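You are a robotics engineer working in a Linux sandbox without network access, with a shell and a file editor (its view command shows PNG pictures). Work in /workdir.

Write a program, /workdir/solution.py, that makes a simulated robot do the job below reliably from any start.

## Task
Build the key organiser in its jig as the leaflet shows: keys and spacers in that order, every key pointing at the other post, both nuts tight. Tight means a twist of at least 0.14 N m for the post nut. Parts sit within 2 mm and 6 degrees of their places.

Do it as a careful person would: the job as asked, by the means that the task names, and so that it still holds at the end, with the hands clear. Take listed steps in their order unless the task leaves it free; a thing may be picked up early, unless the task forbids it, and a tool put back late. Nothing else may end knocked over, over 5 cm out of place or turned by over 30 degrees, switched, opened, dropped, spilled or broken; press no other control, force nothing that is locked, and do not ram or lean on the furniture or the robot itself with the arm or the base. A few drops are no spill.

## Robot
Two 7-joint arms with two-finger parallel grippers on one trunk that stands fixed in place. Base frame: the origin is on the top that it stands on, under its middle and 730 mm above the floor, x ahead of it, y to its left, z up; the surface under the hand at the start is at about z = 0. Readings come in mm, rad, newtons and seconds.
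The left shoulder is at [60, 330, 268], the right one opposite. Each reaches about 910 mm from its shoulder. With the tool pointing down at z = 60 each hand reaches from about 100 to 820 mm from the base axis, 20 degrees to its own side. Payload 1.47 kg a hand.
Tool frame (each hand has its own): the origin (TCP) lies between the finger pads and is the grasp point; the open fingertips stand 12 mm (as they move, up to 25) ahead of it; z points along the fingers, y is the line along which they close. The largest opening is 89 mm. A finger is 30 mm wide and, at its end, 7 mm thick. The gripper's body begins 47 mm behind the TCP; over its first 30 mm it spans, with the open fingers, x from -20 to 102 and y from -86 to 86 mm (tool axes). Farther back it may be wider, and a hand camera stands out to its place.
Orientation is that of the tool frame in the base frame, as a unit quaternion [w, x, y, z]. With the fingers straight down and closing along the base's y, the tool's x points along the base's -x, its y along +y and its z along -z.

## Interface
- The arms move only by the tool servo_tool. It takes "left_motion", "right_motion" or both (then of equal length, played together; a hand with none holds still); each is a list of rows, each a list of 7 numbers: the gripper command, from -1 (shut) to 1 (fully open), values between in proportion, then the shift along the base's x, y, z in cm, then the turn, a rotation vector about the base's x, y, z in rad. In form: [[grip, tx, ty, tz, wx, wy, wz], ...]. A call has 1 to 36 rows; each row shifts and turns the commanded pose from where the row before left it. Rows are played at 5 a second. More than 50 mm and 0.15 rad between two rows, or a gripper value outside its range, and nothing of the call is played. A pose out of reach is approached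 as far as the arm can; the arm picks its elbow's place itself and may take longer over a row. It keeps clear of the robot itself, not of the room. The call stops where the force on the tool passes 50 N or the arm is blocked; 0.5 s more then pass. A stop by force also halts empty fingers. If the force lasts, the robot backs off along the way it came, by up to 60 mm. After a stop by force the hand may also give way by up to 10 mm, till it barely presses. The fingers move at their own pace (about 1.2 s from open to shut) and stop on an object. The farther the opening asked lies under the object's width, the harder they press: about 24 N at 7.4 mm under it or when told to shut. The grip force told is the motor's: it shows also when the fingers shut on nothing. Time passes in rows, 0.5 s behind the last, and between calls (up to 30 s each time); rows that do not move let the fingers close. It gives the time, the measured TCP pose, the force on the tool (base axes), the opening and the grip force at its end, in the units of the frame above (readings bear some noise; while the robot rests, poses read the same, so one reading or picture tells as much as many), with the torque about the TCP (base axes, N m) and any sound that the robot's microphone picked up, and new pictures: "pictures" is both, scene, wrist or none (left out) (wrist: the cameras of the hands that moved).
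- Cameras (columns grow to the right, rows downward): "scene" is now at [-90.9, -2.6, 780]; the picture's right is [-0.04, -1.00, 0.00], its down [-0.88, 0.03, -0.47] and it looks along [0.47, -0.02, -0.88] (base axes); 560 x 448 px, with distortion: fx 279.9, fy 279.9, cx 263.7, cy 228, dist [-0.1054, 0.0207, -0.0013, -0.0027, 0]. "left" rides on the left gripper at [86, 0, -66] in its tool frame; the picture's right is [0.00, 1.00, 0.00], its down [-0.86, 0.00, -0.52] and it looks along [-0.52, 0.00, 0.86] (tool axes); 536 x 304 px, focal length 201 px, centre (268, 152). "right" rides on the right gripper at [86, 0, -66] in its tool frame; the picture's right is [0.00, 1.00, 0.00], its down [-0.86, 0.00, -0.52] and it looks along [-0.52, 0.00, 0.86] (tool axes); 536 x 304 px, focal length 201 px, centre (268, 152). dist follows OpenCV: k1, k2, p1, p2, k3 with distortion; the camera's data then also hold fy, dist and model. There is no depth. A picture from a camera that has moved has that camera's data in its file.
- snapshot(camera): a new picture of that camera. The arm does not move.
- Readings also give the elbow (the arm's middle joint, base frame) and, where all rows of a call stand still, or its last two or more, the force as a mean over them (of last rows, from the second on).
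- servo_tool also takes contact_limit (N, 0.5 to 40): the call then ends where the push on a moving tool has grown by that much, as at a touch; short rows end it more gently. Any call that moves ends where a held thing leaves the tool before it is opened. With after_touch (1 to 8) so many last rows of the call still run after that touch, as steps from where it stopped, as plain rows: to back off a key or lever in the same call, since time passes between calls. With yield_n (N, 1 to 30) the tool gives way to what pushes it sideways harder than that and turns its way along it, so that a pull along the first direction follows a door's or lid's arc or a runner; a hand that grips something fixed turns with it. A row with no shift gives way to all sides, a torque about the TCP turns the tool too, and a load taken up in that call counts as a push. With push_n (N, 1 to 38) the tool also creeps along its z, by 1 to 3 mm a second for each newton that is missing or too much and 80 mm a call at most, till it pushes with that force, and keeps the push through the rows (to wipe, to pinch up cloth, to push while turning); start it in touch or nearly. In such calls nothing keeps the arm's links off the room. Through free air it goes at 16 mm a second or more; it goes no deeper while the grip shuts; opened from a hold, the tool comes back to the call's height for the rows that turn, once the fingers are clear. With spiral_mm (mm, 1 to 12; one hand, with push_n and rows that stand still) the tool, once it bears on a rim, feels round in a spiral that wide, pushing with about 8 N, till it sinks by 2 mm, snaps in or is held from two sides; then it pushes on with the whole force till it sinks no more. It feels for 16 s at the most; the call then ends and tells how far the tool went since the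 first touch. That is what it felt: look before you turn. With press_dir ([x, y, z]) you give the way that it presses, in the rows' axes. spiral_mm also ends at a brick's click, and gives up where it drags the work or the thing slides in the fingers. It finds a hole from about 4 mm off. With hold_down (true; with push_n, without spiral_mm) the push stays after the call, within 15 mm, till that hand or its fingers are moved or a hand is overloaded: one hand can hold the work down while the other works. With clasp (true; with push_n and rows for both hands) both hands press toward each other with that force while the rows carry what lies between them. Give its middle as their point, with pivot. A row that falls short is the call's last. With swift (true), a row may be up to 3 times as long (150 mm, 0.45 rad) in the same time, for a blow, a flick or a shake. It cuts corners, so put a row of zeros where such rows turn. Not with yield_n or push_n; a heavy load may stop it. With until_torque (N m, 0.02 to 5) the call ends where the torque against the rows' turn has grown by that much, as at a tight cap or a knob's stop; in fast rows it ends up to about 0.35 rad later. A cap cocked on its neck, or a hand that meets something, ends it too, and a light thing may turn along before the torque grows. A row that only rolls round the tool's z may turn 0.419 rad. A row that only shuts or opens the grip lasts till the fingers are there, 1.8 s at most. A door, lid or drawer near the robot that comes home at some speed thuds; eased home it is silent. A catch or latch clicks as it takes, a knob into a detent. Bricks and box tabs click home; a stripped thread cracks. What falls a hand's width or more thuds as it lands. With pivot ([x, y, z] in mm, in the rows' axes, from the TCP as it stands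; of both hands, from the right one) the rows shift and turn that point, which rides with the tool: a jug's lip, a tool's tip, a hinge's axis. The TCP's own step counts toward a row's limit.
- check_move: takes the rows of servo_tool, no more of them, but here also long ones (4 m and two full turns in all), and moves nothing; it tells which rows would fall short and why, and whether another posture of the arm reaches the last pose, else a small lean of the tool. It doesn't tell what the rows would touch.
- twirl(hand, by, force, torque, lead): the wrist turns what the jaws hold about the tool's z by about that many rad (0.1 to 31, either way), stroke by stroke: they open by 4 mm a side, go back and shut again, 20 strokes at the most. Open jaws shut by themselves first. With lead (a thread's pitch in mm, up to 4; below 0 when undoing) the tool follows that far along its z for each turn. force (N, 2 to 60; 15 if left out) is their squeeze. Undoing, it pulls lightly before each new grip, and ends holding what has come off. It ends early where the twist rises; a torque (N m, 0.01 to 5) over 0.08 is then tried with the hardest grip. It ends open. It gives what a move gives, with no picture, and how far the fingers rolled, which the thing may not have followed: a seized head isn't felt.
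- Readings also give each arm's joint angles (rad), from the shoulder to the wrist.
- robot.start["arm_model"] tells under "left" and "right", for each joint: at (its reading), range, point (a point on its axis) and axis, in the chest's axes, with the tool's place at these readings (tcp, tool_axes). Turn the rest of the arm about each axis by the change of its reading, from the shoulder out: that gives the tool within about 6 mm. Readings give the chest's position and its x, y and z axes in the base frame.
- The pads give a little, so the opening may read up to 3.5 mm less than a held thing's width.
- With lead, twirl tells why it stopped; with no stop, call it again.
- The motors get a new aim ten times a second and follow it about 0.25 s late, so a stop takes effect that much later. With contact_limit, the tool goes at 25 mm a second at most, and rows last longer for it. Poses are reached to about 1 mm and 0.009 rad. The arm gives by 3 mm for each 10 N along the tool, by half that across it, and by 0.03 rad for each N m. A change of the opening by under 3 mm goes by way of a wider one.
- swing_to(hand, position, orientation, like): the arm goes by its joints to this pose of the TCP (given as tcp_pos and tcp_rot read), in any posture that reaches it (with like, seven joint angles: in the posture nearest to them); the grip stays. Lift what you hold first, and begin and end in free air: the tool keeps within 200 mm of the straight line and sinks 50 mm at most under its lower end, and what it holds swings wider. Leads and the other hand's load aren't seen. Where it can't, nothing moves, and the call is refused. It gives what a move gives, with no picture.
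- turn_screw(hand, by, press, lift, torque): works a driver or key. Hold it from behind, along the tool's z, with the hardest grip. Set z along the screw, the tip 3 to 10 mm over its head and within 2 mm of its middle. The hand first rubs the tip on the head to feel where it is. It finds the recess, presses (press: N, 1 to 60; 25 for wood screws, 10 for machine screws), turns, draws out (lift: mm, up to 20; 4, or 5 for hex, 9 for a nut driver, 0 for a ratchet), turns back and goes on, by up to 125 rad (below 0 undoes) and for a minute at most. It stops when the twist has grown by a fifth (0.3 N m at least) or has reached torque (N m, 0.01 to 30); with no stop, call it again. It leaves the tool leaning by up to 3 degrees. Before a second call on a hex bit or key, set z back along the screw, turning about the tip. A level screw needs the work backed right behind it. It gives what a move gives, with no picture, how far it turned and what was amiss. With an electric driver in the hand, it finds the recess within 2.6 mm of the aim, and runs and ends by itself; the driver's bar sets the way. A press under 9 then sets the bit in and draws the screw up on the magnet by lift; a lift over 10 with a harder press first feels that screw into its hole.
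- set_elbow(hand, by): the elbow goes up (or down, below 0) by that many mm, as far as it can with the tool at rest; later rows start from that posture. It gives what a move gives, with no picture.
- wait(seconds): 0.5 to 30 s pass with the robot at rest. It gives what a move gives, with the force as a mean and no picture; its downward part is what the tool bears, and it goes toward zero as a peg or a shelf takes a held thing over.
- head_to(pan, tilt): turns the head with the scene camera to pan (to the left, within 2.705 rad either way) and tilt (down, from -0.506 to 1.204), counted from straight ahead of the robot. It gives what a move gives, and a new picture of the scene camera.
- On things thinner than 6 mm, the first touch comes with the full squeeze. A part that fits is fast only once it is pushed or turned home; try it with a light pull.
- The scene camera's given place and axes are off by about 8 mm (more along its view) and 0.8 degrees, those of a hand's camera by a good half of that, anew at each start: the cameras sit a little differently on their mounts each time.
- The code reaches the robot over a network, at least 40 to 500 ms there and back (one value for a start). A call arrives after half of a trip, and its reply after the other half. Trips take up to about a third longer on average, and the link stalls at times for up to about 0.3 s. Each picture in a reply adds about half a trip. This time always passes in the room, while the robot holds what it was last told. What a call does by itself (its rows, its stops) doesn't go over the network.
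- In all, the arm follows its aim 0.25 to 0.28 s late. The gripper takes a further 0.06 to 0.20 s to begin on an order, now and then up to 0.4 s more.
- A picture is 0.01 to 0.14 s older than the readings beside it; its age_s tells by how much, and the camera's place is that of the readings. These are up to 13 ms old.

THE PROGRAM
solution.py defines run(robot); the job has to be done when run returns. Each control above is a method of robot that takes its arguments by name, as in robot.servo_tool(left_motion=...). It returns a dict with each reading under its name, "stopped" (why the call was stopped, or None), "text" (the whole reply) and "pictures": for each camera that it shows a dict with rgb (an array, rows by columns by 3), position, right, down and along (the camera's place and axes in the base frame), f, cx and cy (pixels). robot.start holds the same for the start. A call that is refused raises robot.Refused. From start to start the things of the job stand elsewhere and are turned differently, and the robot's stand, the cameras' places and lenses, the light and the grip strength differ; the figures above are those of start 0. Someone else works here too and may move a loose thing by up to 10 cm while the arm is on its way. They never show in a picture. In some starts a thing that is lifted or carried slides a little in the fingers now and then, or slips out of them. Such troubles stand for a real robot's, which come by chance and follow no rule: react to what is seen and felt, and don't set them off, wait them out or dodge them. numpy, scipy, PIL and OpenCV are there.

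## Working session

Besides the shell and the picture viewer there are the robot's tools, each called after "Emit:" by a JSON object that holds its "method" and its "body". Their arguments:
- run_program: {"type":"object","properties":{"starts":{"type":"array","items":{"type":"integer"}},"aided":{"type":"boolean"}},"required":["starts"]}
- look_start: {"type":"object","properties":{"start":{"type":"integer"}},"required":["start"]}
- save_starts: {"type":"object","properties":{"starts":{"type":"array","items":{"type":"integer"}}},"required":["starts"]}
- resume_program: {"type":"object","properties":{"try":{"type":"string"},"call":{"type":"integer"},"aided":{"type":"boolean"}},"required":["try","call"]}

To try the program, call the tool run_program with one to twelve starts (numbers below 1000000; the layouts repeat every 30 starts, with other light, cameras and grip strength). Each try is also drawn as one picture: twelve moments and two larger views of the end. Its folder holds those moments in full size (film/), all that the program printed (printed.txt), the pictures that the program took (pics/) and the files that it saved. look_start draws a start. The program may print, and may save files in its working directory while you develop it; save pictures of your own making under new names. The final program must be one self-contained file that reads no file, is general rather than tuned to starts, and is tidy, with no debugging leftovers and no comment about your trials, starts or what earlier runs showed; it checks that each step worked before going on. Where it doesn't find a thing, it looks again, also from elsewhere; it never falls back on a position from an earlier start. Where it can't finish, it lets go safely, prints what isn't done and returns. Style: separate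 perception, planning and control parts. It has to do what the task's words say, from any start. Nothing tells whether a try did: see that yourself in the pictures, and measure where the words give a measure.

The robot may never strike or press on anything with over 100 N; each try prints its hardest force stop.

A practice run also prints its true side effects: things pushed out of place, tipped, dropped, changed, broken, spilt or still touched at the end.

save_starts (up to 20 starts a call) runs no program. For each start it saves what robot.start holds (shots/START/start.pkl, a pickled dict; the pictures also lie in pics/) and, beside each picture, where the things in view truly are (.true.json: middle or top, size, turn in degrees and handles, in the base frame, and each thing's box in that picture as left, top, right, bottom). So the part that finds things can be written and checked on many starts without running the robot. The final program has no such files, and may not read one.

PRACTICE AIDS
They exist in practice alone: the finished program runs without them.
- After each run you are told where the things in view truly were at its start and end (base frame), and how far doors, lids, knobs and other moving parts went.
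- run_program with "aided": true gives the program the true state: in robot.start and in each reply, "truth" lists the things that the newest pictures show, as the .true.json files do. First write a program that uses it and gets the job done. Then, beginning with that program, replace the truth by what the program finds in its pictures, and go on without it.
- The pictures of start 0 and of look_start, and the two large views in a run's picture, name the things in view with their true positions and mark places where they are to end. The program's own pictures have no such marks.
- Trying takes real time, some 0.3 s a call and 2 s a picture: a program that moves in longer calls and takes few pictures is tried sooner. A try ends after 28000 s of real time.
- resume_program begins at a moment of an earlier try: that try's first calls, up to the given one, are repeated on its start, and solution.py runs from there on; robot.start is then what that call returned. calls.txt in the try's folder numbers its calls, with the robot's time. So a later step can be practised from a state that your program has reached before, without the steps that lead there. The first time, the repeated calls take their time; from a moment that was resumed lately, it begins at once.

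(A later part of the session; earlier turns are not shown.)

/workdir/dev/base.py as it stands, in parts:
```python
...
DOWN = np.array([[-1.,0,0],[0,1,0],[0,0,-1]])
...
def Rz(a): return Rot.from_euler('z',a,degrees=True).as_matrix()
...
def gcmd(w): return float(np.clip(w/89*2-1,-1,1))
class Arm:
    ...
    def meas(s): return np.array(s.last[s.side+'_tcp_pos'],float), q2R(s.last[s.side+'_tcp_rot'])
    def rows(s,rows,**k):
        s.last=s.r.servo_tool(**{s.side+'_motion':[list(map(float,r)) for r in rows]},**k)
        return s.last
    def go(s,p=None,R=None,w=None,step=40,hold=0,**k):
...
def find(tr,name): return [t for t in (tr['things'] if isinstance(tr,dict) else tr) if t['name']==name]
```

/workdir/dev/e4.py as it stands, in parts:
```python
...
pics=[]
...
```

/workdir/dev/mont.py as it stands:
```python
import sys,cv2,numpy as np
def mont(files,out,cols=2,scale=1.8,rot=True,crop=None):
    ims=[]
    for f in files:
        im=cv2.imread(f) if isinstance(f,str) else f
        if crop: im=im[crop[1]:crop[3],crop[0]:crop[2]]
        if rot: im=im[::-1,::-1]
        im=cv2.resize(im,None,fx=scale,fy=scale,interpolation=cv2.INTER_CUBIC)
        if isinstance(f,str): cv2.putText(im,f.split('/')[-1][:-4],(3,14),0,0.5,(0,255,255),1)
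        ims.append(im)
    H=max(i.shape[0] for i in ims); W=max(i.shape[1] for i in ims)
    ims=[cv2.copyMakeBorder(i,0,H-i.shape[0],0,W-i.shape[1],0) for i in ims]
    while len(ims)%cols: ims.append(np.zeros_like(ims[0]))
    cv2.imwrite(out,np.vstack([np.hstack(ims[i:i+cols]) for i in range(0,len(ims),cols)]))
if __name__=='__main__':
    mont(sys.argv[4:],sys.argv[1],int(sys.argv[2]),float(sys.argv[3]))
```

```bash
cd /workdir; cat runs/007_start0/printed.txt | cut -c1-200; python3 - <<'E'
import pickle,numpy as np,sys
sys.path.insert(0,'dev')
from mont import mont
P=pickle.load(open('runs/007_start0/pics.pkl','rb'))
crop=lambda i,x0=198,y0=110,w=140,h=140: P[i]['rgb'][y0:y0+h,x0:x0+w,::-1]
mont([crop(i) for i in (0,1,2,3,4,9,10,12,13,14)],'view/a.png',5,2.7)
E
```

```text
4
at p [410. 343.  47.] err [ 0.6  0.8 -0.4] F [0.4, -0.1, 0.1] T [0.0, 0.0, -0.04] w 36.5 0.0  
shut p [410.1 343.1  47.1] err [ 0.7  0.9 -0.3] F [0.0, 1.0, 0.4] T [-0.02, 0.02, -0.04] w 24.9 24.2  
lift p [410.2 343.2 102.5] err [0.4 0.  0.5] F [0.4, 0.3, 0.4] T [0.0, 0.0, -0.01] w 24.9 23.5  
over [0, 0] 7 p [344.3  74.1  95.1] err [ 0.4 -0.4  0.4] F [0.3, 0.3, -0.9] T [0.02, 0.02, 0.02] w 24.9 23.6  
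  down p [344.7  73.5  92.6] err [0. 0. 0.] F [0.0, 0.1, -0.2] T [-0.02, -0.03, -0.01] w 24.9 23.8 stopped in row 4 (left hand): the force on the tool changed  
  up p [343.8  76.3  97.3] err [-1.   1.6 -0.3] F [0.6, 0.0, -0.8] T [0.01, 0.03, -0.01] w 24.9 24.1  
over [0.8, 0] 7 p [345.6  74.2  94.4] err [-1.   0.7 -0. ] F [0.2, 0.1, 0.6] T [-0.02, 0.02, -0.03] w 24.9 24.1  
  down p [346.3  73.8  92.7] err [0. 0. 0.] F [0.1, 0.6, 0.3] T [0.01, 0.01, -0.02] w 24.9 24.3 stopped in row 4 (left hand): the force on the tool changed  
  up p [345.2  75.5  97. ] err [-0.4  0.8 -0.6] F [-0.5, -0.4, -1.3] T [-0.03, 0.0, -0.01] w 24.9 23.6  
over [1.5, 0] 2 p [346.4  74.9  93.9] err [-0.4  1.2 -0.4] F [-0.5, -0.1, 0.1] T [0.01, -0.02, -0.03] w 24.9 23.5  
  down p [346.8  73.9  92.7] err [0. 0. 0.] F [-0.6, 0.2, 0.6] T [0.01, 0.03, -0.01] w 24.9 23.8 stopped in row 4 (left hand): the force on the tool changed  
  up p [345.2  74.8  98.5] err [-1.1  0.1  0.9] F [0.5, 0.3, 0.5] T [0.0, 0.0, 0.0] w 24.9 24.1  
over [0, 1.5] 3 p [345.   76.4  94.1] err [-0.2  0.4 -0.3] F [-0.5, 0.1, 0.7] T [0.04, -0.01, 0.03] w 24.9 23.5  
  down p [344.3  76.   86.5] err [-0.9 -0.   0.1] F [0.2, 0.1, -0.3] T [-0.02, 0.02, -0.01] w 24.9 24.3  
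  up p [344.3  77.1  97. ] err [-0.5  0.9 -0.6] F [-0.1, 0.2, -0.3] T [-0.05, 0.0, -0.01] w 24.9 23.3  
over [0, -1.5] 7 p [344.9  73.9  94.4] err [-0.4  0.9 -0.3] F [-0.2, 0.7, -0.5] T [-0.02, -0.01, -0.02] w 24.9 23.9  
  down p [345.2  73.7  92.7] err [0. 0. 0.] F [-1.2, -0.1, 1.1] T [0.01, 0.02, 0.01] w 24.9 24.0 stopped in row 4 (left hand): the force on the tool changed  
  up p [344.6  72.4  97.3] err [-0.2 -0.8 -0.3] F [-0.5, 0.4, 0.6] T [0.0, 0.0, -0.02] w 24.9 23.7  
over [2.2, 0] 7 p [346.3  74.7  94.4] err [-0.2 -0.2  0.9] F [0.6, 0.1, -0.6] T [0.02, 0.0, 0.0] w 24.9 24.2  
  down p [345.7  73.3  92.5] err [0. 0. 0.] F [0.7, 0.4, 0.3] T [-0.01, -0.02, -0.02] w 24.9 23.5 stopped in row 4 (left hand): the force on the tool changed  
  up p [346.6  74.8  97.2] err [-0.4  0.1 -0.4] F [0.7, 0.5, -0.2] T [0.02, -0.01, 0.04] w 24.9 24.2  
over [0, 3] 0 p [345.1  77.7  94.6] err [0.3 0.  0. ] F [0.1, -0.4, 0.1] T [0.01, 0.01, 0.04] w 24.9 23.7  
  down p [346.   78.2  92.6] err [0. 0. 0.] F [-0.6, -0.1, 0.2] T [0.0, -0.02, 0.0] w 24.9 23.3 stopped in row 6 (left hand): the force on the tool changed  
  up p [343.8  78.3  97.2] err [-1.   0.6 -0.4] F [0.3, 1.3, 0.2] T [0.03, -0.01, -0.04] w 24.9 24.5  
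  down p [344.5  74.5  86.3] err [-0.8  0.3 -0.7] F [-0.2, 2.0, 0.8] T [0.05, 0.01, -0.02] w 24.9 23.2  
  down p [344.6  74.8  64.2] err [0. 0. 0.] F [-0.4, -0.4, 0.7] T [-0.01, 0.02, 0.0] w 24.9 23.7 stopped in row 9 (left hand): the force on the tool changed  
open p [344.8  74.8  64.2] err [0.2 0.  0. ] F [0.1, 0.9, 0.2] T [-0.02, -0.02, 0.02] w 33.0 0.1  
dict_keys(['stopped', 'text', 'taken', 'truth', 'pictures'])
```

View /workdir/view/a.png

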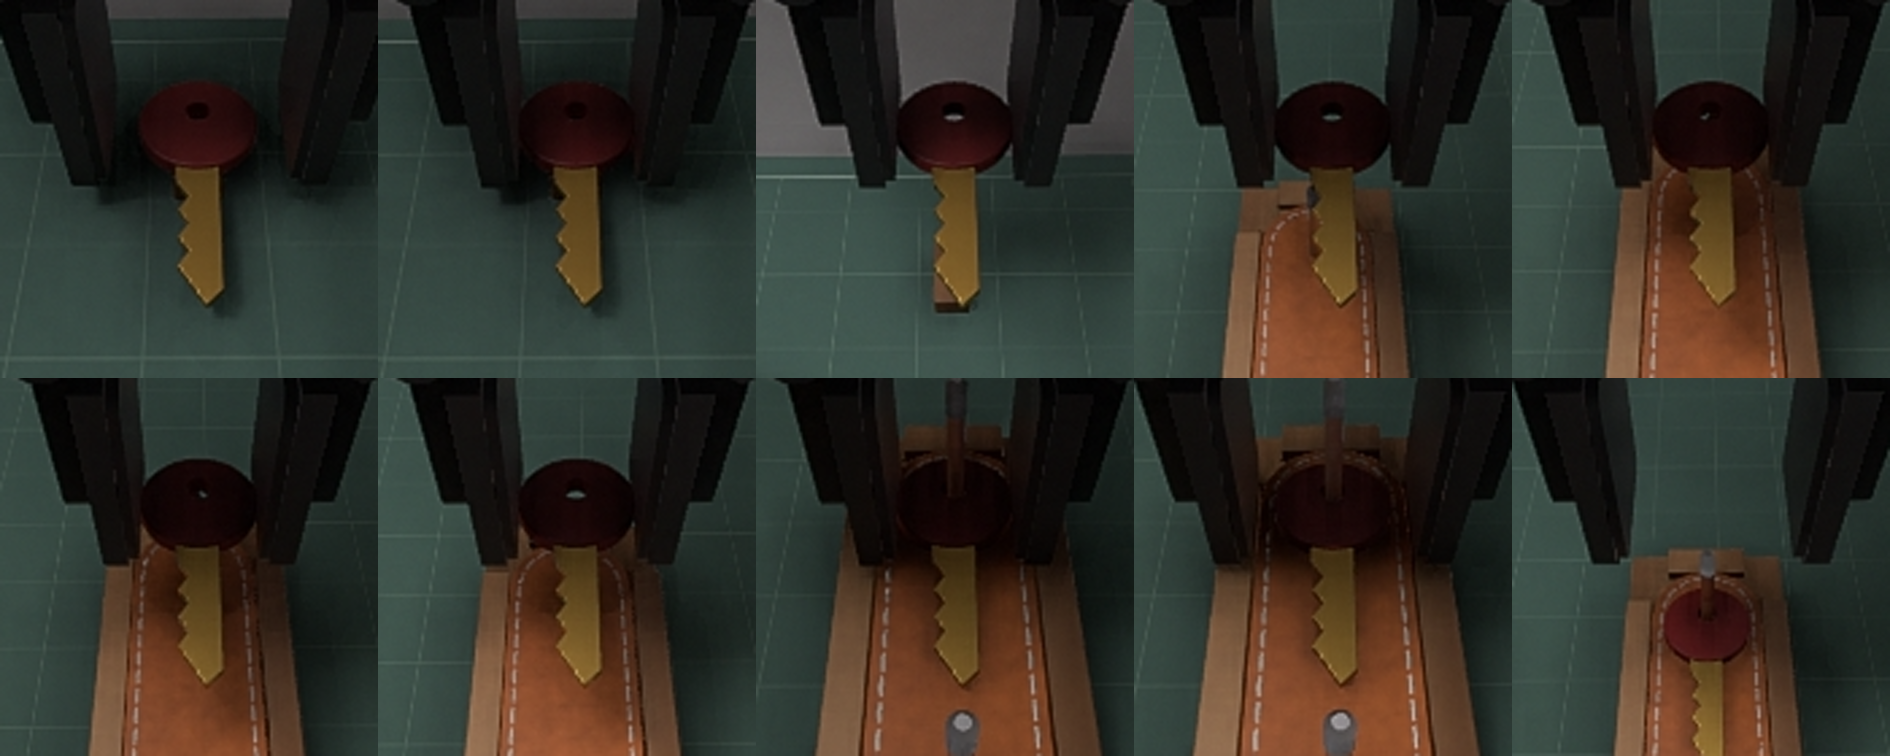

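```bash
cd /workdir; cat > dev/e5lib.py <<'E'
def st(A,tag=''):
    p,R=A.meas(); r=A.last; s=A.side
    print(tag,'p',p,'err',np.round(p-A.p,1),'F',r[s+'_force'],'T',r[s+'_ft_torque'],'w',r[s+'_grip_width'],r[s+'_finger_force'],(r['stopped'] or '')[:60],r.get('sound',''))
def settle(A,p,tol=0.35,n=8):
    p=np.array(p,float); A.go(p)
    for i in range(n):
        e=p-A.meas()[0]
        if np.linalg.norm(e[:2])<tol and abs(e[2])<0.7: break
        A.go(A.p+0.6*e)
    return i
pics=[]
def shot(A,**k):
    r=A.go(pictures='wrist'); d=dict(r['pictures'][A.side]); d['tcp']=A.meas(); d['side']=A.side; d.update(k); pics.append(d)
    pickle.dump(pics,open('pics.pkl','wb'))
def insert(A,h,P,depth=2.0,verbose=False,n=60):
    A.go(P-A.R@h+[0,0,8]); A.go(P-A.R@h+[0,0,2.5],step=2)
    pressed=0
    for i in range(n):
        p,R=A.meas(); cur=p+R@h; gap=cur[2]-P[2]; f=A.last[A.side+'_force'][2]
        k=max(0,pressed-3); off=0.45*np.sqrt(k)*np.array([np.cos(2.4*k),np.sin(2.4*k)])
        e=P[:2]+off-cur[:2]
        if verbose: print('    ',i,np.round(cur-P,2),A.last[A.side+'_force'],round(A.p[2]-p[2],1))
        if gap<-depth: print('  in after',i,'pressed',pressed,'at',np.round(cur-P,2)); return True
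        if f>2.5: pressed+=1; d=[*(0.7*e),0.4 if f>6 else 0]
        elif np.linalg.norm(e)>0.6 and gap>-0.8: d=[*(0.6*e),-0.15]
        else: d=[*(0.3*e),-0.7]
        A.go(A.p+d)
    print('  NOT IN'); return False
def pick(A,c,R,w,z):
    A.go([A.p[0],A.p[1],max(A.p[2],110)])
    A.go([c[0],c[1],110],R,w=w+12); A.go([c[0],c[1],z+10]); settle(A,[c[0],c[1],z],0.5)
    A.go(w=0); st(A,'shut'); p,Rm=A.meas()
    A.go([c[0],c[1],110]); shot(A)
    return p,Rm
def put(A,w,z):
    A.go([A.p[0],A.p[1],z],step=3,contact_limit=6); st(A,'  down')
    A.go(w=w+7); A.go(A.p+[0,0,110-A.p[2]]); shot(A)
E
cat > dev/e5.py <<'E'
def run(robot):
    L=Arm(robot,'left'); Rr=Arm(robot,'right')
    Rr.go([300,-330,200])
    PA=np.array([344.6,78.0,69.]); PB=PA-[0,64,0]
    keys=[(410,343.3),(290,243.3),(410,243.3),(290,343.3),(350,293.3)]
    sp=[(410,-144),(410,-199),(410,-254),(350,-171),(350,-226)]
    for i in range(5):
        R=Rz(90)@DOWN
        p,Rm=pick(L,keys[i],R,25,47.3)
        h=Rm.T@(np.array([p[0],keys[i][1]+3,23.2])-p); h[1]=0
        P,Q=(PA,PB) if i%2==0 else (PB,PA)
        if i%2: L.go(R=Rz(180)@DOWN); L.go(R=Rz(270)@DOWN)
        L.go([P[0],P[1],110])
        insert(L,h,P,verbose=i==0); put(L,25,60+4*i)
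        if i%2: L.go([330,260,130],R=Rz(180)@DOWN)
        L.go([330,330,130],Rz(90)@DOWN)
        p,Rm=pick(Rr,sp[i],Rz(-90)@DOWN,24,47.3)
        h=Rm.T@(np.array([p[0],sp[i][1],23.2])-p); h[1]=0
        Rr.go([Q[0],Q[1],110])
        insert(Rr,h,Q,verbose=i==0); put(Rr,24,60+4*i)
        Rr.go([350,-220,130])
    p,Rm=pick(L,(255,46),Rz(90)@DOWN,32,47.3)
    h=Rm.T@(np.array([p[0],46,23.2])-p); h[1]=0
    L.go([345,46,110]); insert(L,h,(PA+PB)/2,verbose=True); put(L,32,80)
    L.go([330,330,130])
    c=find(robot.start['truth'],'post nut')[0]['centre']
    p,Rm=pick(Rr,c,Rz(-90)@DOWN,20,42.5)
    print('nut',c)
    Rr.go([PB[0],PB[1],110]); shot(Rr)
E
cat dev/base.py dev/e5lib.py dev/e5.py > solution.py
```

```text
(no output)
```

Emit:
{"method": "run_program", "body": {"starts": [0], "aided": true}}

```text
start 0: the program ran to its end; ended at 452 s after 333 calls; force stops 0; side effects: org nut is still touched; picture: runs/008_start0/film.png
truly, at the start (base frame, mm): house key middle [410.0, 328.0, 25.0], turned -90.0 degrees; key spacer middle [410.0, -144.0, 25.0], turned -90.0 degrees; house key middle [290.0, 228.0, 25.0], turned -90.0 degrees; key spacer middle [410.0, -199.0, 25.0], turned -90.0 degrees; house key middle [410.0, 228.0, 25.0], turned -90.0 degrees; key spacer middle [410.0, -254.0, 25.0], turned -90.0 degrees; house key middle [290.0, 328.0, 25.0], turned -90.0 degrees; key spacer middle [350.0, -171.0, 25.0], turned -90.0 degrees; house key middle [350.0, 278.0, 25.0], turned -90.0 degrees; key spacer middle [350.0, -226.0, 25.0], turned -90.0 degrees; organiser cover middle [255.0, 46.0, 25.0], turned -90.0 degrees; post nut middle [301.0, -87.0, 20.0], turned -14.0 degrees; post nut middle [172.0, -214.0,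 5.0], turned -161.0 degrees; key organiser leaflet middle [630.0, 54.0, 133.0], turned -91.0 degrees; organiser back middle [345.0, 29.0, 52.0], turned -90.0 degrees; key organiser work board middle [350.0, 46.0, 19.0], turned -90.0 degrees
truly, at the end (base frame, mm): key spacer middle [345.0, 14.0, 41.0], turned -90.0 degrees; organiser cover middle [345.0, 47.0, 61.0], turned -90.0 degrees; post nut middle [344.0, 16.0, 90.0], turned -20.0 degrees; post nut middle [172.0, -214.0, 5.0], turned -161.0 degrees; organiser back middle [345.0, 29.0, 52.0], turned -90.0 degrees; key organiser work board middle [350.0, 46.0, 19.0], turned -90.0 degrees; key organiser leaflet middle [630.0, 54.0, 133.0], turned -91.0 degrees
[0.0, -0.02, 0.04] w 25.0 23.7 stopped in row 7 (left hand): the force on the tool changed  
shut p [ 410.  -254.3   47.5] err [-1.4 -3.1 -1.5] F [-0.6, 0.7, 1.3] T [0.02, 0.01, -0.01] w 22.7 23.8  
  in after 7 pressed 0 at [-0.13 -0.6  -2.7 ]
  down p [345.   13.1  71.9] err [0. 0. 0.] F [-0.4, 1.1, 1.5] T [0.05, -0.01, 0.01] w 22.7 23.7 stopped in row 8 (right hand): the force on the tool changed 
shut p [291.2 343.1  46.8] err [ 2.8  1.1 -2.2] F [0.5, 0.0, 0.4] T [-0.01, 0.01, 0.01] w 24.7 24.4  
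  in after 9 pressed 0 at [-0.7   0.07 -3.3 ]
  down p [344.8  17.6  75.1] err [0. 0. 0.] F [-0.1, -0.8, 0.7] T [-0.01, -0.03, 0.0] w 24.7 23.9 stopped in row 7 (left hand): the force on the tool changed  
shut p [ 349.9 -171.5   47.1] err [-3.9 -4.3 -0.3] F [0.4, -0.2, 0.0] T [0.01, 0.01, -0.01] w 22.7 23.6  
  in after 10 pressed 0 at [ 0.67 -0.4  -2.3 ]
  down p [344.9  78.7  75.8] err [0. 0. 0.] F [-0.9, -1.1, 1.1] T [0.0, 0.06, 0.01] w 22.7 23.9 stopped in row 7 (right hand): the force on the tool changed 
shut p [350.1 293.2  46.8] err [-0.2  0.4  0.2] F [-0.5, -0.1, 0.5] T [0.01, -0.02, -0.02] w 24.7 23.8  
  in after 11 pressed 0 at [ 0.43 -0.2  -2.9 ]
  down p [345.1  74.6  78.4] err [0. 0. 0.] F [-0.1, 1.6, 1.5] T [0.05, -0.01, 0.01] w 24.7 24.0 stopped in row 5 (left hand): the force on the tool changed  
shut p [ 349.8 -225.7   47.7] err [-0.7 -0.5 -1. ] F [-0.3, -0.3, -0.2] T [0.0, -0.03, 0.0] w 22.7 23.9  
  in after 10 pressed 0 at [-0.13 -0.4  -2.7 ]
  down p [345.1  13.7  79.9] err [0. 0. 0.] F [0.4, 0.5, 1.4] T [0.02, -0.02, -0.01] w 22.7 23.9 stopped in row 6 (right hand): the force on the tool changed 
shut p [254.9  45.8  47.6] err [-1.4  0.3 -1.3] F [-0.4, -0.6, -0.3] T [0.01, 0.01, 0.02] w 31.7 24.1  
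     0 [-0.3  1.5  2. ] [0.5, 0.2, -0.1] 0.5
     1 [-0.2  0.5  1.7] [-0.3, -0.3, -0.7] 0.7
     2 [-0.2  0.6  1.7] [-0.6, 0.0, -0.4] -0.0
     3 [-1.5 -0.9  0.4] [0.9, 0.1, 0.3] 1.1
     4 [-0.1   0.53  0.7 ] [0.4, 0.7, -0.1] 0.6
     5 [-0.4  0.6 -1.1] [0.8, 0.6, -0.1] 1.7
     6 [ 1.1   0.13 -0.8 ] [0.3, -0.3, -0.2] 0.7
     7 [ 1.  -0.7 -1. ] [-0.5, 1.2, 0.1] 0.2
     8 [ 0.03  0.27 -2.  ] [0.2, 0.4, -0.1] 0.5
  in after 8 pressed 0 at [ 0.03  0.27 -2.  ]
  down p [345.   46.7  83.2] err [0. 0. 0.] F [0.2, 0.3, -0.1] T [0.05, -0.03, 0.0] w 31.7 24.1 stopped in row 4 (left hand): the force on the tool changed  
shut p [300.8 -86.6  42.7] err [-1.2  2.8  2.3] F [0.0, -0.8, 1.1] T [0.0, -0.01, -0.03] w 19.5 23.8  
nut [301.0, -87.0, 20.0]
```

```bash
cd /workdir; cat runs/008_start0/printed.txt | cut -c1-130; tail -2 runs/008_start0/calls.txt
```

```text
shut p [410.  343.6  47.1] err [ 0.3  1.6 -0.9] F [0.6, 0.0, 1.1] T [0.0, 0.01, 0.0] w 25.1 24.1  
     0 [ 0.76 -0.4   3.4 ] [0.4, 0.9, -0.2] -0.9
     1 [-0.6   0.47  3.3 ] [-0.7, -0.3, 0.0] -1.0
     2 [ 0.23 -0.47  3.1 ] [0.3, 0.4, 0.7] -0.9
     3 [0.49 0.47 2.  ] [-0.1, -0.5, -0.3] -0.5
     4 [ 0.5  -0.73  1.1 ] [0.0, 0.0, 0.5] 0.2
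     5 [-0.61  0.67  1.1 ] [-0.5, 0.0, -0.7] 0.1
     6 [-0.63  0.7   1.  ] [0.2, 0.0, -0.1] 0.0
     7 [ 0.53 -0.67  2.1 ] [0.6, -0.4, -0.2] -1.2
     8 [-0.5  -0.73  1.9 ] [0.1, 0.2, -0.8] -1.2
     9 [ 0.59 -0.53  0.8 ] [0.2, 0.5, 0.0] -0.2
     10 [-0.31  0.37 -0.  ] [-0.7, 0.4, 0.1] 0.4
     11 [-0.44  0.4  -0.1 ] [-0.3, -0.6, 0.3] -0.2
     12 [-0.41  1.37 -0.2 ] [0.1, 0.3, 0.3] -0.8
     13 [ 0.43  0.53 -1.6 ] [-0.2, -0.6, 0.0] 0.5
     14 [-0.5   0.17 -1.2 ] [-0.9, 0.1, -0.2] -0.6
     15 [-0.37  0.23 -2.4 ] [-0.3, 0.3, -0.6] -0.1
  in after 15 pressed 0 at [-0.37  0.23 -2.4 ]
  down p [344.   75.5  64. ] err [0. 0. 0.] F [-1.3, 1.1, 1.0] T [0.02, -0.01, -0.02] w 25.1 24.0 stopped in row 11 (left hand): t
shut p [ 410.1 -143.8   47.4] err [-1.  -0.3  0.2] F [-0.5, -0.8, 0.9] T [0.04, 0.04, 0.01] w 22.7 24.0  
     0 [-1.43 -0.7   0.2 ] [0.3, 0.0, -0.2] 2.3
     1 [-0.53  0.5   0.3 ] [0.2, 0.3, 0.5] 2.1
     2 [-0.63  0.4   0.2 ] [-0.2, 0.5, -0.4] 2.0
     3 [ 0.37 -0.7   0.  ] [0.0, 0.1, -0.2] 2.1
     4 [0.37 0.4  0.1 ] [-0.1, 0.6, -0.4] 1.8
     5 [0.37 0.2  0.  ] [0.5, 0.3, 0.2] 1.2
     6 [ 0.27  0.1  -1.3 ] [-0.7, 0.4, -0.5] 1.8
     7 [ 0.23 -0.47 -1.9 ] [0.0, 0.9, 0.2] 1.7
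     8 [ 0.27 -0.5  -2.9 ] [-0.4, -0.1, -0.3] 2.0
  in after 8 pressed 0 at [ 0.27 -0.5  -2.9 ]
  down p [345.2  13.5  64.3] err [0. 0. 0.] F [0.5, 0.2, 1.1] T [0.01, 0.0, 0.01] w 22.7 24.0 stopped in row 11 (right hand): the 
shut p [290.  243.2  47.7] err [-0.9 -0.   3. ] F [-0.2, 1.1, 0.5] T [0.02, 0.02, 0.0] w 24.9 23.6  
  in after 18 pressed 0 at [ 0.83 -0.57 -2.59]
  down p [345.5  16.9  67.5] err [0. 0. 0.] F [-0.5, 0.0, 1.1] T [0.02, 0.01, 0.03] w 24.9 23.9 stopped in row 9 (left hand): the 
shut p [ 410.8 -199.4   47.8] err [ 2.3 -1.1 -2.2] F [0.1, 0.1, 0.0] T [-0.01, 0.02, -0.03] w 22.5 24.2  
  in after 4 pressed 0 at [-0.03  0.3  -2.1 ]
  down p [345.4  78.6  68. ] err [0. 0. 0.] F [0.0, -0.3, 1.2] T [0.0, 0.04, -0.03] w 22.5 23.9 stopped in row 11 (right hand): th
shut p [409.7 242.9  46.8] err [ 0.2 -1.5 -0.6] F [-0.4, 1.1, 0.8] T [0.0, 0.0, 0.01] w 25.0 24.4  
  in after 16 pressed 1 at [ 0.07 -0.1  -3.3 ]
  down p [344.2  74.6  70.9] err [0. 0. 0.] F [1.1, 0.8, 0.7] T [0.0, -0.02, 0.04] w 25.0 23.7 stopped in row 7 (left hand): the f
shut p [ 410.  -254.3   47.5] err [-1.4 -3.1 -1.5] F [-0.6, 0.7, 1.3] T [0.02, 0.01, -0.01] w 22.7 23.8  
  in after 7 pressed 0 at [-0.13 -0.6  -2.7 ]
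  down p [345.   13.1  71.9] err [0. 0. 0.] F [-0.4, 1.1, 1.5] T [0.05, -0.01, 0.01] w 22.7 23.7 stopped in row 8 (right hand): th
shut p [291.2 343.1  46.8] err [ 2.8  1.1 -2.2] F [0.5, 0.0, 0.4] T [-0.01, 0.01, 0.01] w 24.7 24.4  
  in after 9 pressed 0 at [-0.7   0.07 -3.3 ]
  down p [344.8  17.6  75.1] err [0. 0. 0.] F [-0.1, -0.8, 0.7] T [-0.01, -0.03, 0.0] w 24.7 23.9 stopped in row 7 (left hand): th
shut p [ 349.9 -171.5   47.1] err [-3.9 -4.3 -0.3] F [0.4, -0.2, 0.0] T [0.01, 0.01, -0.01] w 22.7 23.6  
  in after 10 pressed 0 at [ 0.67 -0.4  -2.3 ]
  down p [344.9  78.7  75.8] err [0. 0. 0.] F [-0.9, -1.1, 1.1] T [0.0, 0.06, 0.01] w 22.7 23.9 stopped in row 7 (right hand): the
shut p [350.1 293.2  46.8] err [-0.2  0.4  0.2] F [-0.5, -0.1, 0.5] T [0.01, -0.02, -0.02] w 24.7 23.8  
  in after 11 pressed 0 at [ 0.43 -0.2  -2.9 ]
  down p [345.1  74.6  78.4] err [0. 0. 0.] F [-0.1, 1.6, 1.5] T [0.05, -0.01, 0.01] w 24.7 24.0 stopped in row 5 (left hand): the
shut p [ 349.8 -225.7   47.7] err [-0.7 -0.5 -1. ] F [-0.3, -0.3, -0.2] T [0.0, -0.03, 0.0] w 22.7 23.9  
  in after 10 pressed 0 at [-0.13 -0.4  -2.7 ]
  down p [345.1  13.7  79.9] err [0. 0. 0.] F [0.4, 0.5, 1.4] T [0.02, -0.02, -0.01] w 22.7 23.9 stopped in row 6 (right hand): th
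shut p [254.9  45.8  47.6] err [-1.4  0.3 -1.3] F [-0.4, -0.6, -0.3] T [0.01, 0.01, 0.02] w 31.7 24.1  
     0 [-0.3  1.5  2. ] [0.5, 0.2, -0.1] 0.5
     1 [-0.2  0.5  1.7] [-0.3, -0.3, -0.7] 0.7
     2 [-0.2  0.6  1.7] [-0.6, 0.0, -0.4] -0.0
     3 [-1.5 -0.9  0.4] [0.9, 0.1, 0.3] 1.1
     4 [-0.1   0.53  0.7 ] [0.4, 0.7, -0.1] 0.6
     5 [-0.4  0.6 -1.1] [0.8, 0.6, -0.1] 1.7
     6 [ 1.1   0.13 -0.8 ] [0.3, -0.3, -0.2] 0.7
     7 [ 1.  -0.7 -1. ] [-0.5, 1.2, 0.1] 0.2
     8 [ 0.03  0.27 -2.  ] [0.2, 0.4, -0.1] 0.5
  in after 8 pressed 0 at [ 0.03  0.27 -2.  ]
  down p [345.   46.7  83.2] err [0. 0. 0.] F [0.2, 0.3, -0.1] T [0.05, -0.03, 0.0] w 31.7 24.1 stopped in row 4 (left hand): the 
shut p [300.8 -86.6  42.7] err [-1.2  2.8  2.3] F [0.0, -0.8, 1.1] T [0.0, -0.01, -0.03] w 19.5 23.8  
nut [301.0, -87.0, 20.0]
332 450.6 s servo_tool
333 451.6 s servo_tool
```

```bash
cd /workdir; cat > dev/e6.py <<'E'
def txt(r,side='right'):
    keep=[l for l in r['text'].split('\n') if not l.startswith(('left','right_j','right_el','chest','head','right_tcp_rot'))]
    print('   |',' | '.join(keep)); 
def run(robot):
    Rr=Arm(robot,'right'); Rr.g=-1; Rr.R=Rz(-90)@DOWN; Rr.go(R=Rr.R)
    PB=np.array([345,13.7,69.])
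    h=Rr.R.T@np.array([0,-0.4,-27.7])
    insert(Rr,h,PB,depth=4,verbose=True,n=26)
    shot(Rr)
    r=Rr.rows([[-1,0,0,0,0,0,0]]*3,push_n=6); txt(r)
    r=robot.twirl(hand='right',by=3.14,lead=0.7,torque=0.18); txt(r); print(r.keys())
    Rr.last=r; Rr.p,Rr.R=Rr.meas(); Rr.g=gcmd(r['right_grip_width']); shot(Rr)
    print(find(Rr.last['truth'],'post nut'))
    for i in range(3):
        r=robot.twirl(hand='right',by=12.56,lead=0.7,torque=0.18); txt(r)
        Rr.last=r; Rr.p,Rr.R=Rr.meas(); Rr.g=gcmd(r['right_grip_width']); shot(Rr)
        print(find(Rr.last['truth'],'post nut'))
E
cat dev/base.py dev/e5lib.py dev/e6.py > solution.py
```

```text
(no output)
```

Emit:
{"method": "resume_program", "body": {"try": "runs/008_start0", "call": 333, "aided": true}}

```text
start 0: the program ran to its end; ended at 648 s after 39 calls; force stops 0; side effects: none; picture: runs/009_start0/film.png
truly, at the start (base frame, mm): house key middle [410.0, 328.0, 25.0], turned -90.0 degrees; key spacer middle [410.0, -144.0, 25.0], turned -90.0 degrees; house key middle [290.0, 228.0, 25.0], turned -90.0 degrees; key spacer middle [410.0, -199.0, 25.0], turned -90.0 degrees; house key middle [410.0, 228.0, 25.0], turned -90.0 degrees; key spacer middle [410.0, -254.0, 25.0], turned -90.0 degrees; house key middle [290.0, 328.0, 25.0], turned -90.0 degrees; key spacer middle [350.0, -171.0, 25.0], turned -90.0 degrees; house key middle [350.0, 278.0, 25.0], turned -90.0 degrees; key spacer middle [350.0, -226.0, 25.0], turned -90.0 degrees; organiser cover middle [255.0, 46.0, 25.0], turned -90.0 degrees; post nut middle [301.0, -87.0, 20.0], turned -14.0 degrees; post nut middle [172.0, -214.0, 5.0], turned -161.0 degrees; key organiser leaflet middle [630.0,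 54.0, 133.0], turned -91.0 degrees; organiser back middle [345.0, 29.0, 52.0], turned -90.0 degrees; key organiser work board middle [350.0, 46.0, 19.0], turned -90.0 degrees
truly, at the end (base frame, mm): house key middle [344.0, 60.0, 41.0], turned -91.0 degrees; key spacer middle [345.0, 14.0, 41.0], turned -90.0 degrees; house key middle [344.0, 60.0, 49.0], turned -91.0 degrees; house key middle [344.0, 60.0, 57.0], turned -90.0 degrees; organiser cover middle [345.0, 46.0, 61.0], turned -90.0 degrees; post nut middle [345.0, 14.0, 68.0], turned -43.0 degrees; post nut middle [172.0, -214.0, 5.0], turned -161.0 degrees; organiser back middle [345.0, 29.0, 51.0], turned -89.0 degrees; key organiser work board middle [350.0, 46.0, 19.0], turned -90.0 degrees; key organiser leaflet middle [630.0, 54.0, 133.0], turned -91.0 degrees
 | right_ft_torque: [0.01, 0.01, 0.02] | right_grip_width: 29.4 | right_finger_force: 0.0 | fingers rolled: 3.142 | strokes: 2
dict_keys(['stopped', 'text', 'time', 'left_tcp_pos', 'left_tcp_rot', 'left_force', 'left_mean force', 'left_ft_torque', 'left_grip_width', 'left_finger_force', 'left_joint angles', 'left_elbow', 'right_tcp_pos', 'right_tcp_rot', 'right_force', 'right_mean force', 'right_ft_torque', 'right_grip_width', 'right_finger_force', 'right_joint angles', 'right_elbow', 'chest position', 'chest axes', 'head pan, tilt', 'fingers rolled', 'strokes', 'truth', 'pictures'])
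[{'name': 'post nut', 'centre': [345.0, 14.0, 72.0], 'size': [20.0, 19.0, 10.0], 'yaw': 161.0, 'tilt': 0, 'foot_top_z': [67.0, 77.0]}, {'name': 'post nut', 'centre': [172.0, -214.0, 5.0], 'size': [20.0, 19.0, 10.0], 'yaw': -161.0, 'tilt': 180, 'foot_top_z': [0.0, 10.0]}]
   | time: 542.8 | right_tcp_pos: [345.5, 14.4, 89.8] | right_force: [0.3, 0.5, -0.5] | right_mean force: [0.1, 0.16, -0.26] | right_ft_torque: [0.02, -0.01, -0.02] | right_grip_width: 29.4 | right_finger_force: 0.1 | fingers rolled: 12.566 | strokes: 5
[{'name': 'post nut', 'centre': [345.0, 14.0, 70.0], 'size': [20.0, 19.0, 10.0], 'yaw': 162.0, 'tilt': 0, 'foot_top_z': [65.0, 75.0]}, {'name': 'post nut', 'centre': [172.0, -214.0, 5.0], 'size': [20.0, 19.0, 10.0], 'yaw': -161.0, 'tilt': 180, 'foot_top_z': [0.0, 10.0]}]
   | time: 591.9 | right_tcp_pos: [345.3, 14.6, 88.3] | right_force: [0.1, -0.4, 0.1] | right_mean force: [-0.21, -0.03, -0.02] | right_ft_torque: [0.0, 0.0, -0.01] | right_grip_width: 29.4 | right_finger_force: 0.0 | fingers rolled: 12.566 | strokes: 5
[{'name': 'post nut', 'centre': [345.0, 14.0, 69.0], 'size': [20.0, 19.0, 10.0], 'yaw': 162.0, 'tilt': 0, 'foot_top_z': [64.0, 74.0]}, {'name': 'post nut', 'centre': [172.0, -214.0, 5.0], 'size': [20.0, 19.0, 10.0], 'yaw': -161.0, 'tilt': 180, 'foot_top_z': [0.0, 10.0]}]
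   | time: 646.9 | right_tcp_pos: [344.7, 14.5, 88.9] | right_force: [-0.7, -0.2, 0.5] | right_mean force: [0.27, 0.09, 0.02] | right_ft_torque: [0.0, 0.0, 0.01] | right_grip_width: 29.6 | right_finger_force: 0.1 | fingers rolled: 9.652 | strokes: 6 | stopped: the twist at the wrist rose to the torque asked for
[{'name': 'post nut', 'centre': [345.0, 14.0, 68.0], 'size': [20.0, 19.0, 10.0], 'yaw': -43.0, 'tilt': 0, 'foot_top_z': [63.0, 73.0]}, {'name': 'post nut', 'centre': [172.0, -214.0, 5.0], 'size': [20.0, 19.0, 10.0], 'yaw': -161.0, 'tilt': 180, 'foot_top_z': [0.0, 10.0]}]
```

```bash
cd /workdir; ls runs; cat runs/009*/printed.txt | cut -c1-700
```

```text
002_start1
004_start0
005_start0
006_start0
007_start0
008_start0
009_start0
     0 [-1.04 -0.94  0.4 ] [-0.3, -0.6, 0.0] 2.1
     1 [-0.02 -0.04  0.7 ] [0.0, -0.4, 0.7] 1.6
     2 [-0.04  0.06 -0.2 ] [0.5, 1.7, -0.4] 1.8
     3 [-0.14  0.16 -0.4 ] [0.4, 0.2, -0.1] 1.3
     4 [-0.04  0.26 -1.9 ] [0.6, 0.9, -0.1] 2.1
     5 [-0.04  0.26 -1.9 ] [0.4, 0.8, -0.8] 1.4
     6 [-0.04  0.46 -2.2 ] [-0.9, -0.1, 1.3] 1.0
     7 [-0.04  0.46 -2.2 ] [-0.7, 0.4, 2.4] 0.3
     8 [-0.04  0.46 -2.2 ] [-1.4, 0.6, 2.8] -0.4
     9 [-0.18  0.4  -2.2 ] [0.7, 1.5, 2.3] -0.4
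     10 [-0.18  0.4  -2.2 ] [0.0, 2.2, 4.9] -1.1
     11 [-0.08  0.4  -2.2 ] [-0.2, 2.1, 4.5] -1.1
     12 [-0.1   0.38 -2.2 ] [-1.1, 2.9, 3.9] -1.1
     13 [-0.1   0.38 -2.2 ] [-0.9, 3.8, 3.1] -1.1
     14 [-0.1   0.38 -2.2 ] [-0.4, 4.2, 3.3] -1.1
     15 [-0.2   0.26 -2.1 ] [-0.3, 5.4, 3.6] -1.2
     16 [-0.2   0.26 -2.1 ] [0.2, 6.1, 2.7] -1.2
     17 [-0.08  0.16 -2.1 ] [-0.4, 5.2, 2.6] -1.2
     18 [ 0.06  0.12 -2.1 ] [-0.6, 5.9, 3.3] -1.2
     19 [ 0.36  0.24 -2.2 ] [-2.1, 4.6, 4.0] -1.1
     20 [ 0.1  -0.04 -1.9 ] [-1.0, 5.5, 2.9] -1.4
     21 [ 0.22 -0.04 -1.9 ] [-1.9, 5.3, 3.3] -1.4
     22 [ 0.3   0.08 -2.  ] [0.3, 4.6, 3.3] -1.3
     23 [ 0.2   0.06 -2.  ] [0.3, 6.3, 2.6] -1.3
     24 [ 0.36  0.14 -2.1 ] [-1.2, 4.6, 4.3] -1.2
     25 [-0.26  0.02 -2.  ] [0.3, 5.7, 2.0] -1.3
  NOT IN
   | time: 484.2 | right_tcp_pos: [344.8, 14.2, 94.4] | right_force: [-0.5, 4.8, 7.1] | right_mean force: [-0.65, 4.71, 5.85] | right_ft_torque: [0.07, 0.02, 0.01] | right_grip_width: 19.3 | right_finger_force: 24.2 | right joints allow a turn about the tool's z of: [3.84, -2.269]
   | time: 492.6 | right_tcp_pos: [344.8, 10.1, 90.1] | right_force: [-0.6, 0.0, -0.3] | right_mean force: [-0.45, 0.85, 1.16] | right_ft_torque: [0.01, 0.01, 0.02] | right_grip_width: 29.4 | right_finger_force: 0.0 | fingers rolled: 3.142 | strokes: 2
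dict_keys(['stopped', 'text', 'time', 'left_tcp_pos', 'left_tcp_rot', 'left_force', 'left_mean force', 'left_ft_torque', 'left_grip_width', 'left_finger_force', 'left_joint angles', 'left_elbow', 'right_tcp_pos', 'right_tcp_rot', 'right_force', 'right_mean force', 'right_ft_torque', 'right_grip_width', 'right_finger_force', 'right_joint angles', 'right_elbow', 'chest position', 'chest axes', 'head pan, tilt', 'fingers rolled', 'strokes', 'truth', 'pictures'])
[{'name': 'post nut', 'centre': [345.0, 14.0, 72.0], 'size': [20.0, 19.0, 10.0], 'yaw': 161.0, 'tilt': 0, 'foot_top_z': [67.0, 77.0]}, {'name': 'post nut', 'centre': [172.0, -214.0, 5.0], 'size': [20.0, 19.0, 10.0], 'yaw': -161.0, 'tilt': 180, 'foot_top_z': [0.0, 10.0]}]
   | time: 542.8 | right_tcp_pos: [345.5, 14.4, 89.8] | right_force: [0.3, 0.5, -0.5] | right_mean force: [0.1, 0.16, -0.26] | right_ft_torque: [0.02, -0.01, -0.02] | right_grip_width: 29.4 | right_finger_force: 0.1 | fingers rolled: 12.566 | strokes: 5
[{'name': 'post nut', 'centre': [345.0, 14.0, 70.0], 'size': [20.0, 19.0, 10.0], 'yaw': 162.0, 'tilt': 0, 'foot_top_z': [65.0, 75.0]}, {'name': 'post nut', 'centre': [172.0, -214.0, 5.0], 'size': [20.0, 19.0, 10.0], 'yaw': -161.0, 'tilt': 180, 'foot_top_z': [0.0, 10.0]}]
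   | time: 591.9 | right_tcp_pos: [345.3, 14.6, 88.3] | right_force: [0.1, -0.4, 0.1] | right_mean force: [-0.21, -0.03, -0.02] | right_ft_torque: [0.0, 0.0, -0.01] | right_grip_width: 29.4 | right_finger_force: 0.0 | fingers rolled: 12.566 | strokes: 5
[{'name': 'post nut', 'centre': [345.0, 14.0, 69.0], 'size': [20.0, 19.0, 10.0], 'yaw': 162.0, 'tilt': 0, 'foot_top_z': [64.0, 74.0]}, {'name': 'post nut', 'centre': [172.0, -214.0, 5.0], 'size': [20.0, 19.0, 10.0], 'yaw': -161.0, 'tilt': 180, 'foot_top_z': [0.0, 10.0]}]
   | time: 646.9 | right_tcp_pos: [344.7, 14.5, 88.9] | right_force: [-0.7, -0.2, 0.5] | right_mean force: [0.27, 0.09, 0.02] | right_ft_torque: [0.0, 0.0, 0.01] | right_grip_width: 29.6 | right_finger_force: 0.1 | fingers rolled: 9.652 | strokes: 6 | stopped: the twist at the wrist rose to the torque asked for
[{'name': 'post nut', 'centre': [345.0, 14.0, 68.0], 'size': [20.0, 19.0, 10.0], 'yaw': -43.0, 'tilt': 0, 'foot_top_z': [63.0, 73.0]}, {'name': 'post nut', 'centre': [172.0, -214.0, 5.0], 'size': [20.0, 19.0, 10.0], 'yaw': -161.0, 'tilt': 180, 'foot_top_z': [0.0, 10.0]}]
```

```bash
cd /workdir; cat > dev/e7.py <<'E'
import time
def txt(r,side='right'):
    keep=[l for l in r['text'].split('\n') if not l.startswith(('left','right_j','right_el','chest','head','right j','right_mean','right_finger'))]
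    print('   |',' | '.join(keep).replace('right_','')); 
def sync(A,r):
    A.last=r; A.p,A.R=A.meas(); A.g=gcmd(r[A.side+'_grip_width'])
def run(robot):
    Rr=Arm(robot,'right'); Rr.g=-1; Rr.R=Rz(-90)@DOWN; Rr.go(R=Rr.R)
    PB=np.array([345,13.9,69.])
    h=Rr.R.T@np.array([0,-0.4,-27.7])
    insert(Rr,h,PB,depth=1.6,n=26)
    r=Rr.go(Rr.p-[0,0,3],step=1,contact_limit=3); txt(r)
    r=robot.twirl(hand='right',by=3.14,lead=0.7,torque=0.19); txt(r); sync(Rr,r)
    r=robot.twirl(hand='right',by=31,lead=0.7,torque=0.19); txt(r); sync(Rr,r)
    if not r['stopped']:
        r=robot.twirl(hand='right',by=31,lead=0.7,torque=0.19); txt(r); sync(Rr,r)
    nut=lambda r:[(t['centre'],t['yaw']) for t in find(r['truth'],'post nut')+find(r['truth'],'organiser back') if t['centre'][0]>300]
    Rr.go([345,14,90.5],Rz(-90)@DOWN); shot(Rr); print(nut(Rr.last))
    Rr.go(w=0)
    for i in range(34):
        r=Rr.rows([[-1,0,0,0,0,0,-0.025]]+[[-1,0,0,0,0,0,0]]*2)
        print(i,r['right_ft_torque'][2],r['right_grip_width'],round(np.degrees(Rot.from_matrix(Rr.meas()[1]@DOWN.T).as_rotvec()[2]),1),nut(r),r['stopped'],[l for l in r['text'].split('\n') if 'sound' in l or 'heard' in l])
    txt(r)
E
cat dev/base.py dev/e5lib.py dev/e7.py > solution.py
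```

```text
(no output)
```

Emit:
{"method": "resume_program", "body": {"try": "runs/008_start0", "call": 333, "aided": true}}

```text
start 0: the program ran to its end; ended at 659 s after 53 calls; force stops 0; side effects: org nut is still touched; picture: runs/010_start0/film.png
truly, at the start (base frame, mm): house key middle [410.0, 328.0, 25.0], turned -90.0 degrees; key spacer middle [410.0, -144.0, 25.0], turned -90.0 degrees; house key middle [290.0, 228.0, 25.0], turned -90.0 degrees; key spacer middle [410.0, -199.0, 25.0], turned -90.0 degrees; house key middle [410.0, 228.0, 25.0], turned -90.0 degrees; key spacer middle [410.0, -254.0, 25.0], turned -90.0 degrees; house key middle [290.0, 328.0, 25.0], turned -90.0 degrees; key spacer middle [350.0, -171.0, 25.0], turned -90.0 degrees; house key middle [350.0, 278.0, 25.0], turned -90.0 degrees; key spacer middle [350.0, -226.0, 25.0], turned -90.0 degrees; organiser cover middle [255.0, 46.0, 25.0], turned -90.0 degrees; post nut middle [301.0, -87.0, 20.0], turned -14.0 degrees; post nut middle [172.0, -214.0, 5.0], turned -161.0 degrees; key organiser leaflet middle [630.0, 54.0, 133.0], turned -91.0 degrees; organiser back middle [345.0, 29.0, 52.0], turned -90.0 degrees; key organiser work board middle [350.0, 46.0, 19.0], turned -90.0 degrees
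truly, at the end (base frame, mm): house key middle [345.0, 60.0, 41.0], turned -91.0 degrees; key spacer middle [344.0, 13.0, 41.0], turned -91.0 degrees; house key middle [345.0, 31.0, 45.0], turned 88.0 degrees; key spacer middle [345.0, 78.0, 45.0], turned -90.0 degrees; house key middle [345.0, 60.0, 49.0], turned -92.0 degrees; key spacer middle [345.0, 13.0, 49.0], turned -91.0 degrees; house key middle [346.0, 31.0, 53.0], turned 86.0 degrees; key spacer middle [345.0, 78.0, 53.0], turned -91.0 degrees; organiser cover middle [345.0, 46.0, 61.0], turned -91.0 degrees; post nut middle [345.0, 14.0, 68.0], turned -28.0 degrees; post nut middle [172.0, -214.0, 5.0], turned -161.0 degrees; organiser back middle [345.0, 29.0, 52.0], turned -90.0 degrees; key organiser work board middle [350.0, 46.0, 19.0], turned -90.0 degrees; key organiser leaflet middle [630.0, 54.0, 133.0], turned -91.0 degrees
.0)] None []
7 0.06 19.0 8.0 [([345.0, 14.0, 68.0], -28.0), ([345.0, 29.0, 52.0], -91.0)] None []
8 0.02 19.0 8.0 [([345.0, 14.0, 68.0], -28.0), ([345.0, 29.0, 52.0], -91.0)] None []
9 0.06 19.0 8.0 [([345.0, 14.0, 68.0], -28.0), ([345.0, 29.0, 52.0], -91.0)] None []
10 0.04 19.0 8.0 [([345.0, 14.0, 68.0], -28.0), ([345.0, 29.0, 52.0], -91.0)] None []
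11 0.03 19.0 8.0 [([345.0, 14.0, 68.0], -28.0), ([345.0, 29.0, 52.0], -91.0)] None []
12 0.05 19.0 8.0 [([345.0, 14.0, 68.0], -28.0), ([345.0, 29.0, 52.0], -91.0)] None []
13 0.0 19.0 8.0 [([345.0, 14.0, 68.0], -28.0), ([345.0, 29.0, 52.0], -91.0)] None []
14 0.04 19.0 8.0 [([345.0, 14.0, 68.0], -28.0), ([345.0, 29.0, 52.0], -91.0)] None []
15 0.03 19.0 8.0 [([345.0, 14.0, 68.0], -28.0), ([345.0, 29.0, 52.0], -91.0)] None []
16 0.07 19.0 8.0 [([345.0, 14.0, 68.0], -28.0), ([345.0, 29.0, 52.0], -91.0)] None []
17 0.04 19.0 8.0 [([345.0, 14.0, 68.0], -28.0), ([345.0, 29.0, 52.0], -91.0)] None []
18 0.04 19.0 8.0 [([345.0, 14.0, 68.0], -28.0), ([345.0, 29.0, 52.0], -91.0)] None []
19 0.03 19.0 8.0 [([345.0, 14.0, 68.0], -28.0), ([345.0, 29.0, 52.0], -91.0)] None []
20 0.04 19.0 8.0 [([345.0, 14.0, 68.0], -28.0), ([345.0, 29.0, 52.0], -90.0)] None []
21 0.03 19.0 8.0 [([345.0, 14.0, 68.0], -28.0), ([345.0, 29.0, 52.0], -90.0)] None []
22 0.02 19.0 8.0 [([345.0, 14.0, 68.0], -28.0), ([345.0, 29.0, 52.0], -90.0)] None []
23 0.03 19.0 8.0 [([345.0, 14.0, 68.0], -28.0), ([345.0, 29.0, 52.0], -90.0)] None []
24 0.05 19.0 8.0 [([345.0, 14.0, 68.0], -28.0), ([345.0, 29.0, 52.0], -90.0)] None []
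25 -0.01 19.0 8.0 [([345.0, 14.0, 68.0], -28.0), ([345.0, 29.0, 52.0], -90.0)] None []
26 0.03 19.0 8.0 [([345.0, 14.0, 68.0], -28.0), ([345.0, 29.0, 52.0], -90.0)] None []
27 0.02 19.0 8.0 [([345.0, 14.0, 68.0], -28.0), ([345.0, 29.0, 52.0], -90.0)] None []
28 -0.04 19.0 8.0 [([345.0, 14.0, 68.0], -28.0), ([345.0, 29.0, 52.0], -90.0)] None []
29 -0.01 19.0 8.0 [([345.0, 14.0, 68.0], -28.0), ([345.0, 29.0, 52.0], -90.0)] None []
30 0.01 19.0 8.0 [([345.0, 14.0, 68.0], -28.0), ([345.0, 29.0, 52.0], -90.0)] None []
31 0.01 19.0 8.0 [([345.0, 14.0, 68.0], -28.0), ([345.0, 29.0, 52.0], -90.0)] None []
32 0.02 19.0 8.0 [([345.0, 14.0, 68.0], -28.0), ([345.0, 29.0, 52.0], -90.0)] None []
33 0.01 19.0 8.0 [([345.0, 14.0, 68.0], -28.0), ([345.0, 29.0, 52.0], -90.0)] None []
   | time: 659.0 | tcp_pos: [343.8, 14.0, 89.6] | tcp_rot: [0.002, -0.07, 0.998, -0.005] | force: [1.5, 3.4, -1.1] | ft_torque: [0.12, 0.02, 0.01] | grip_width: 19.0
```

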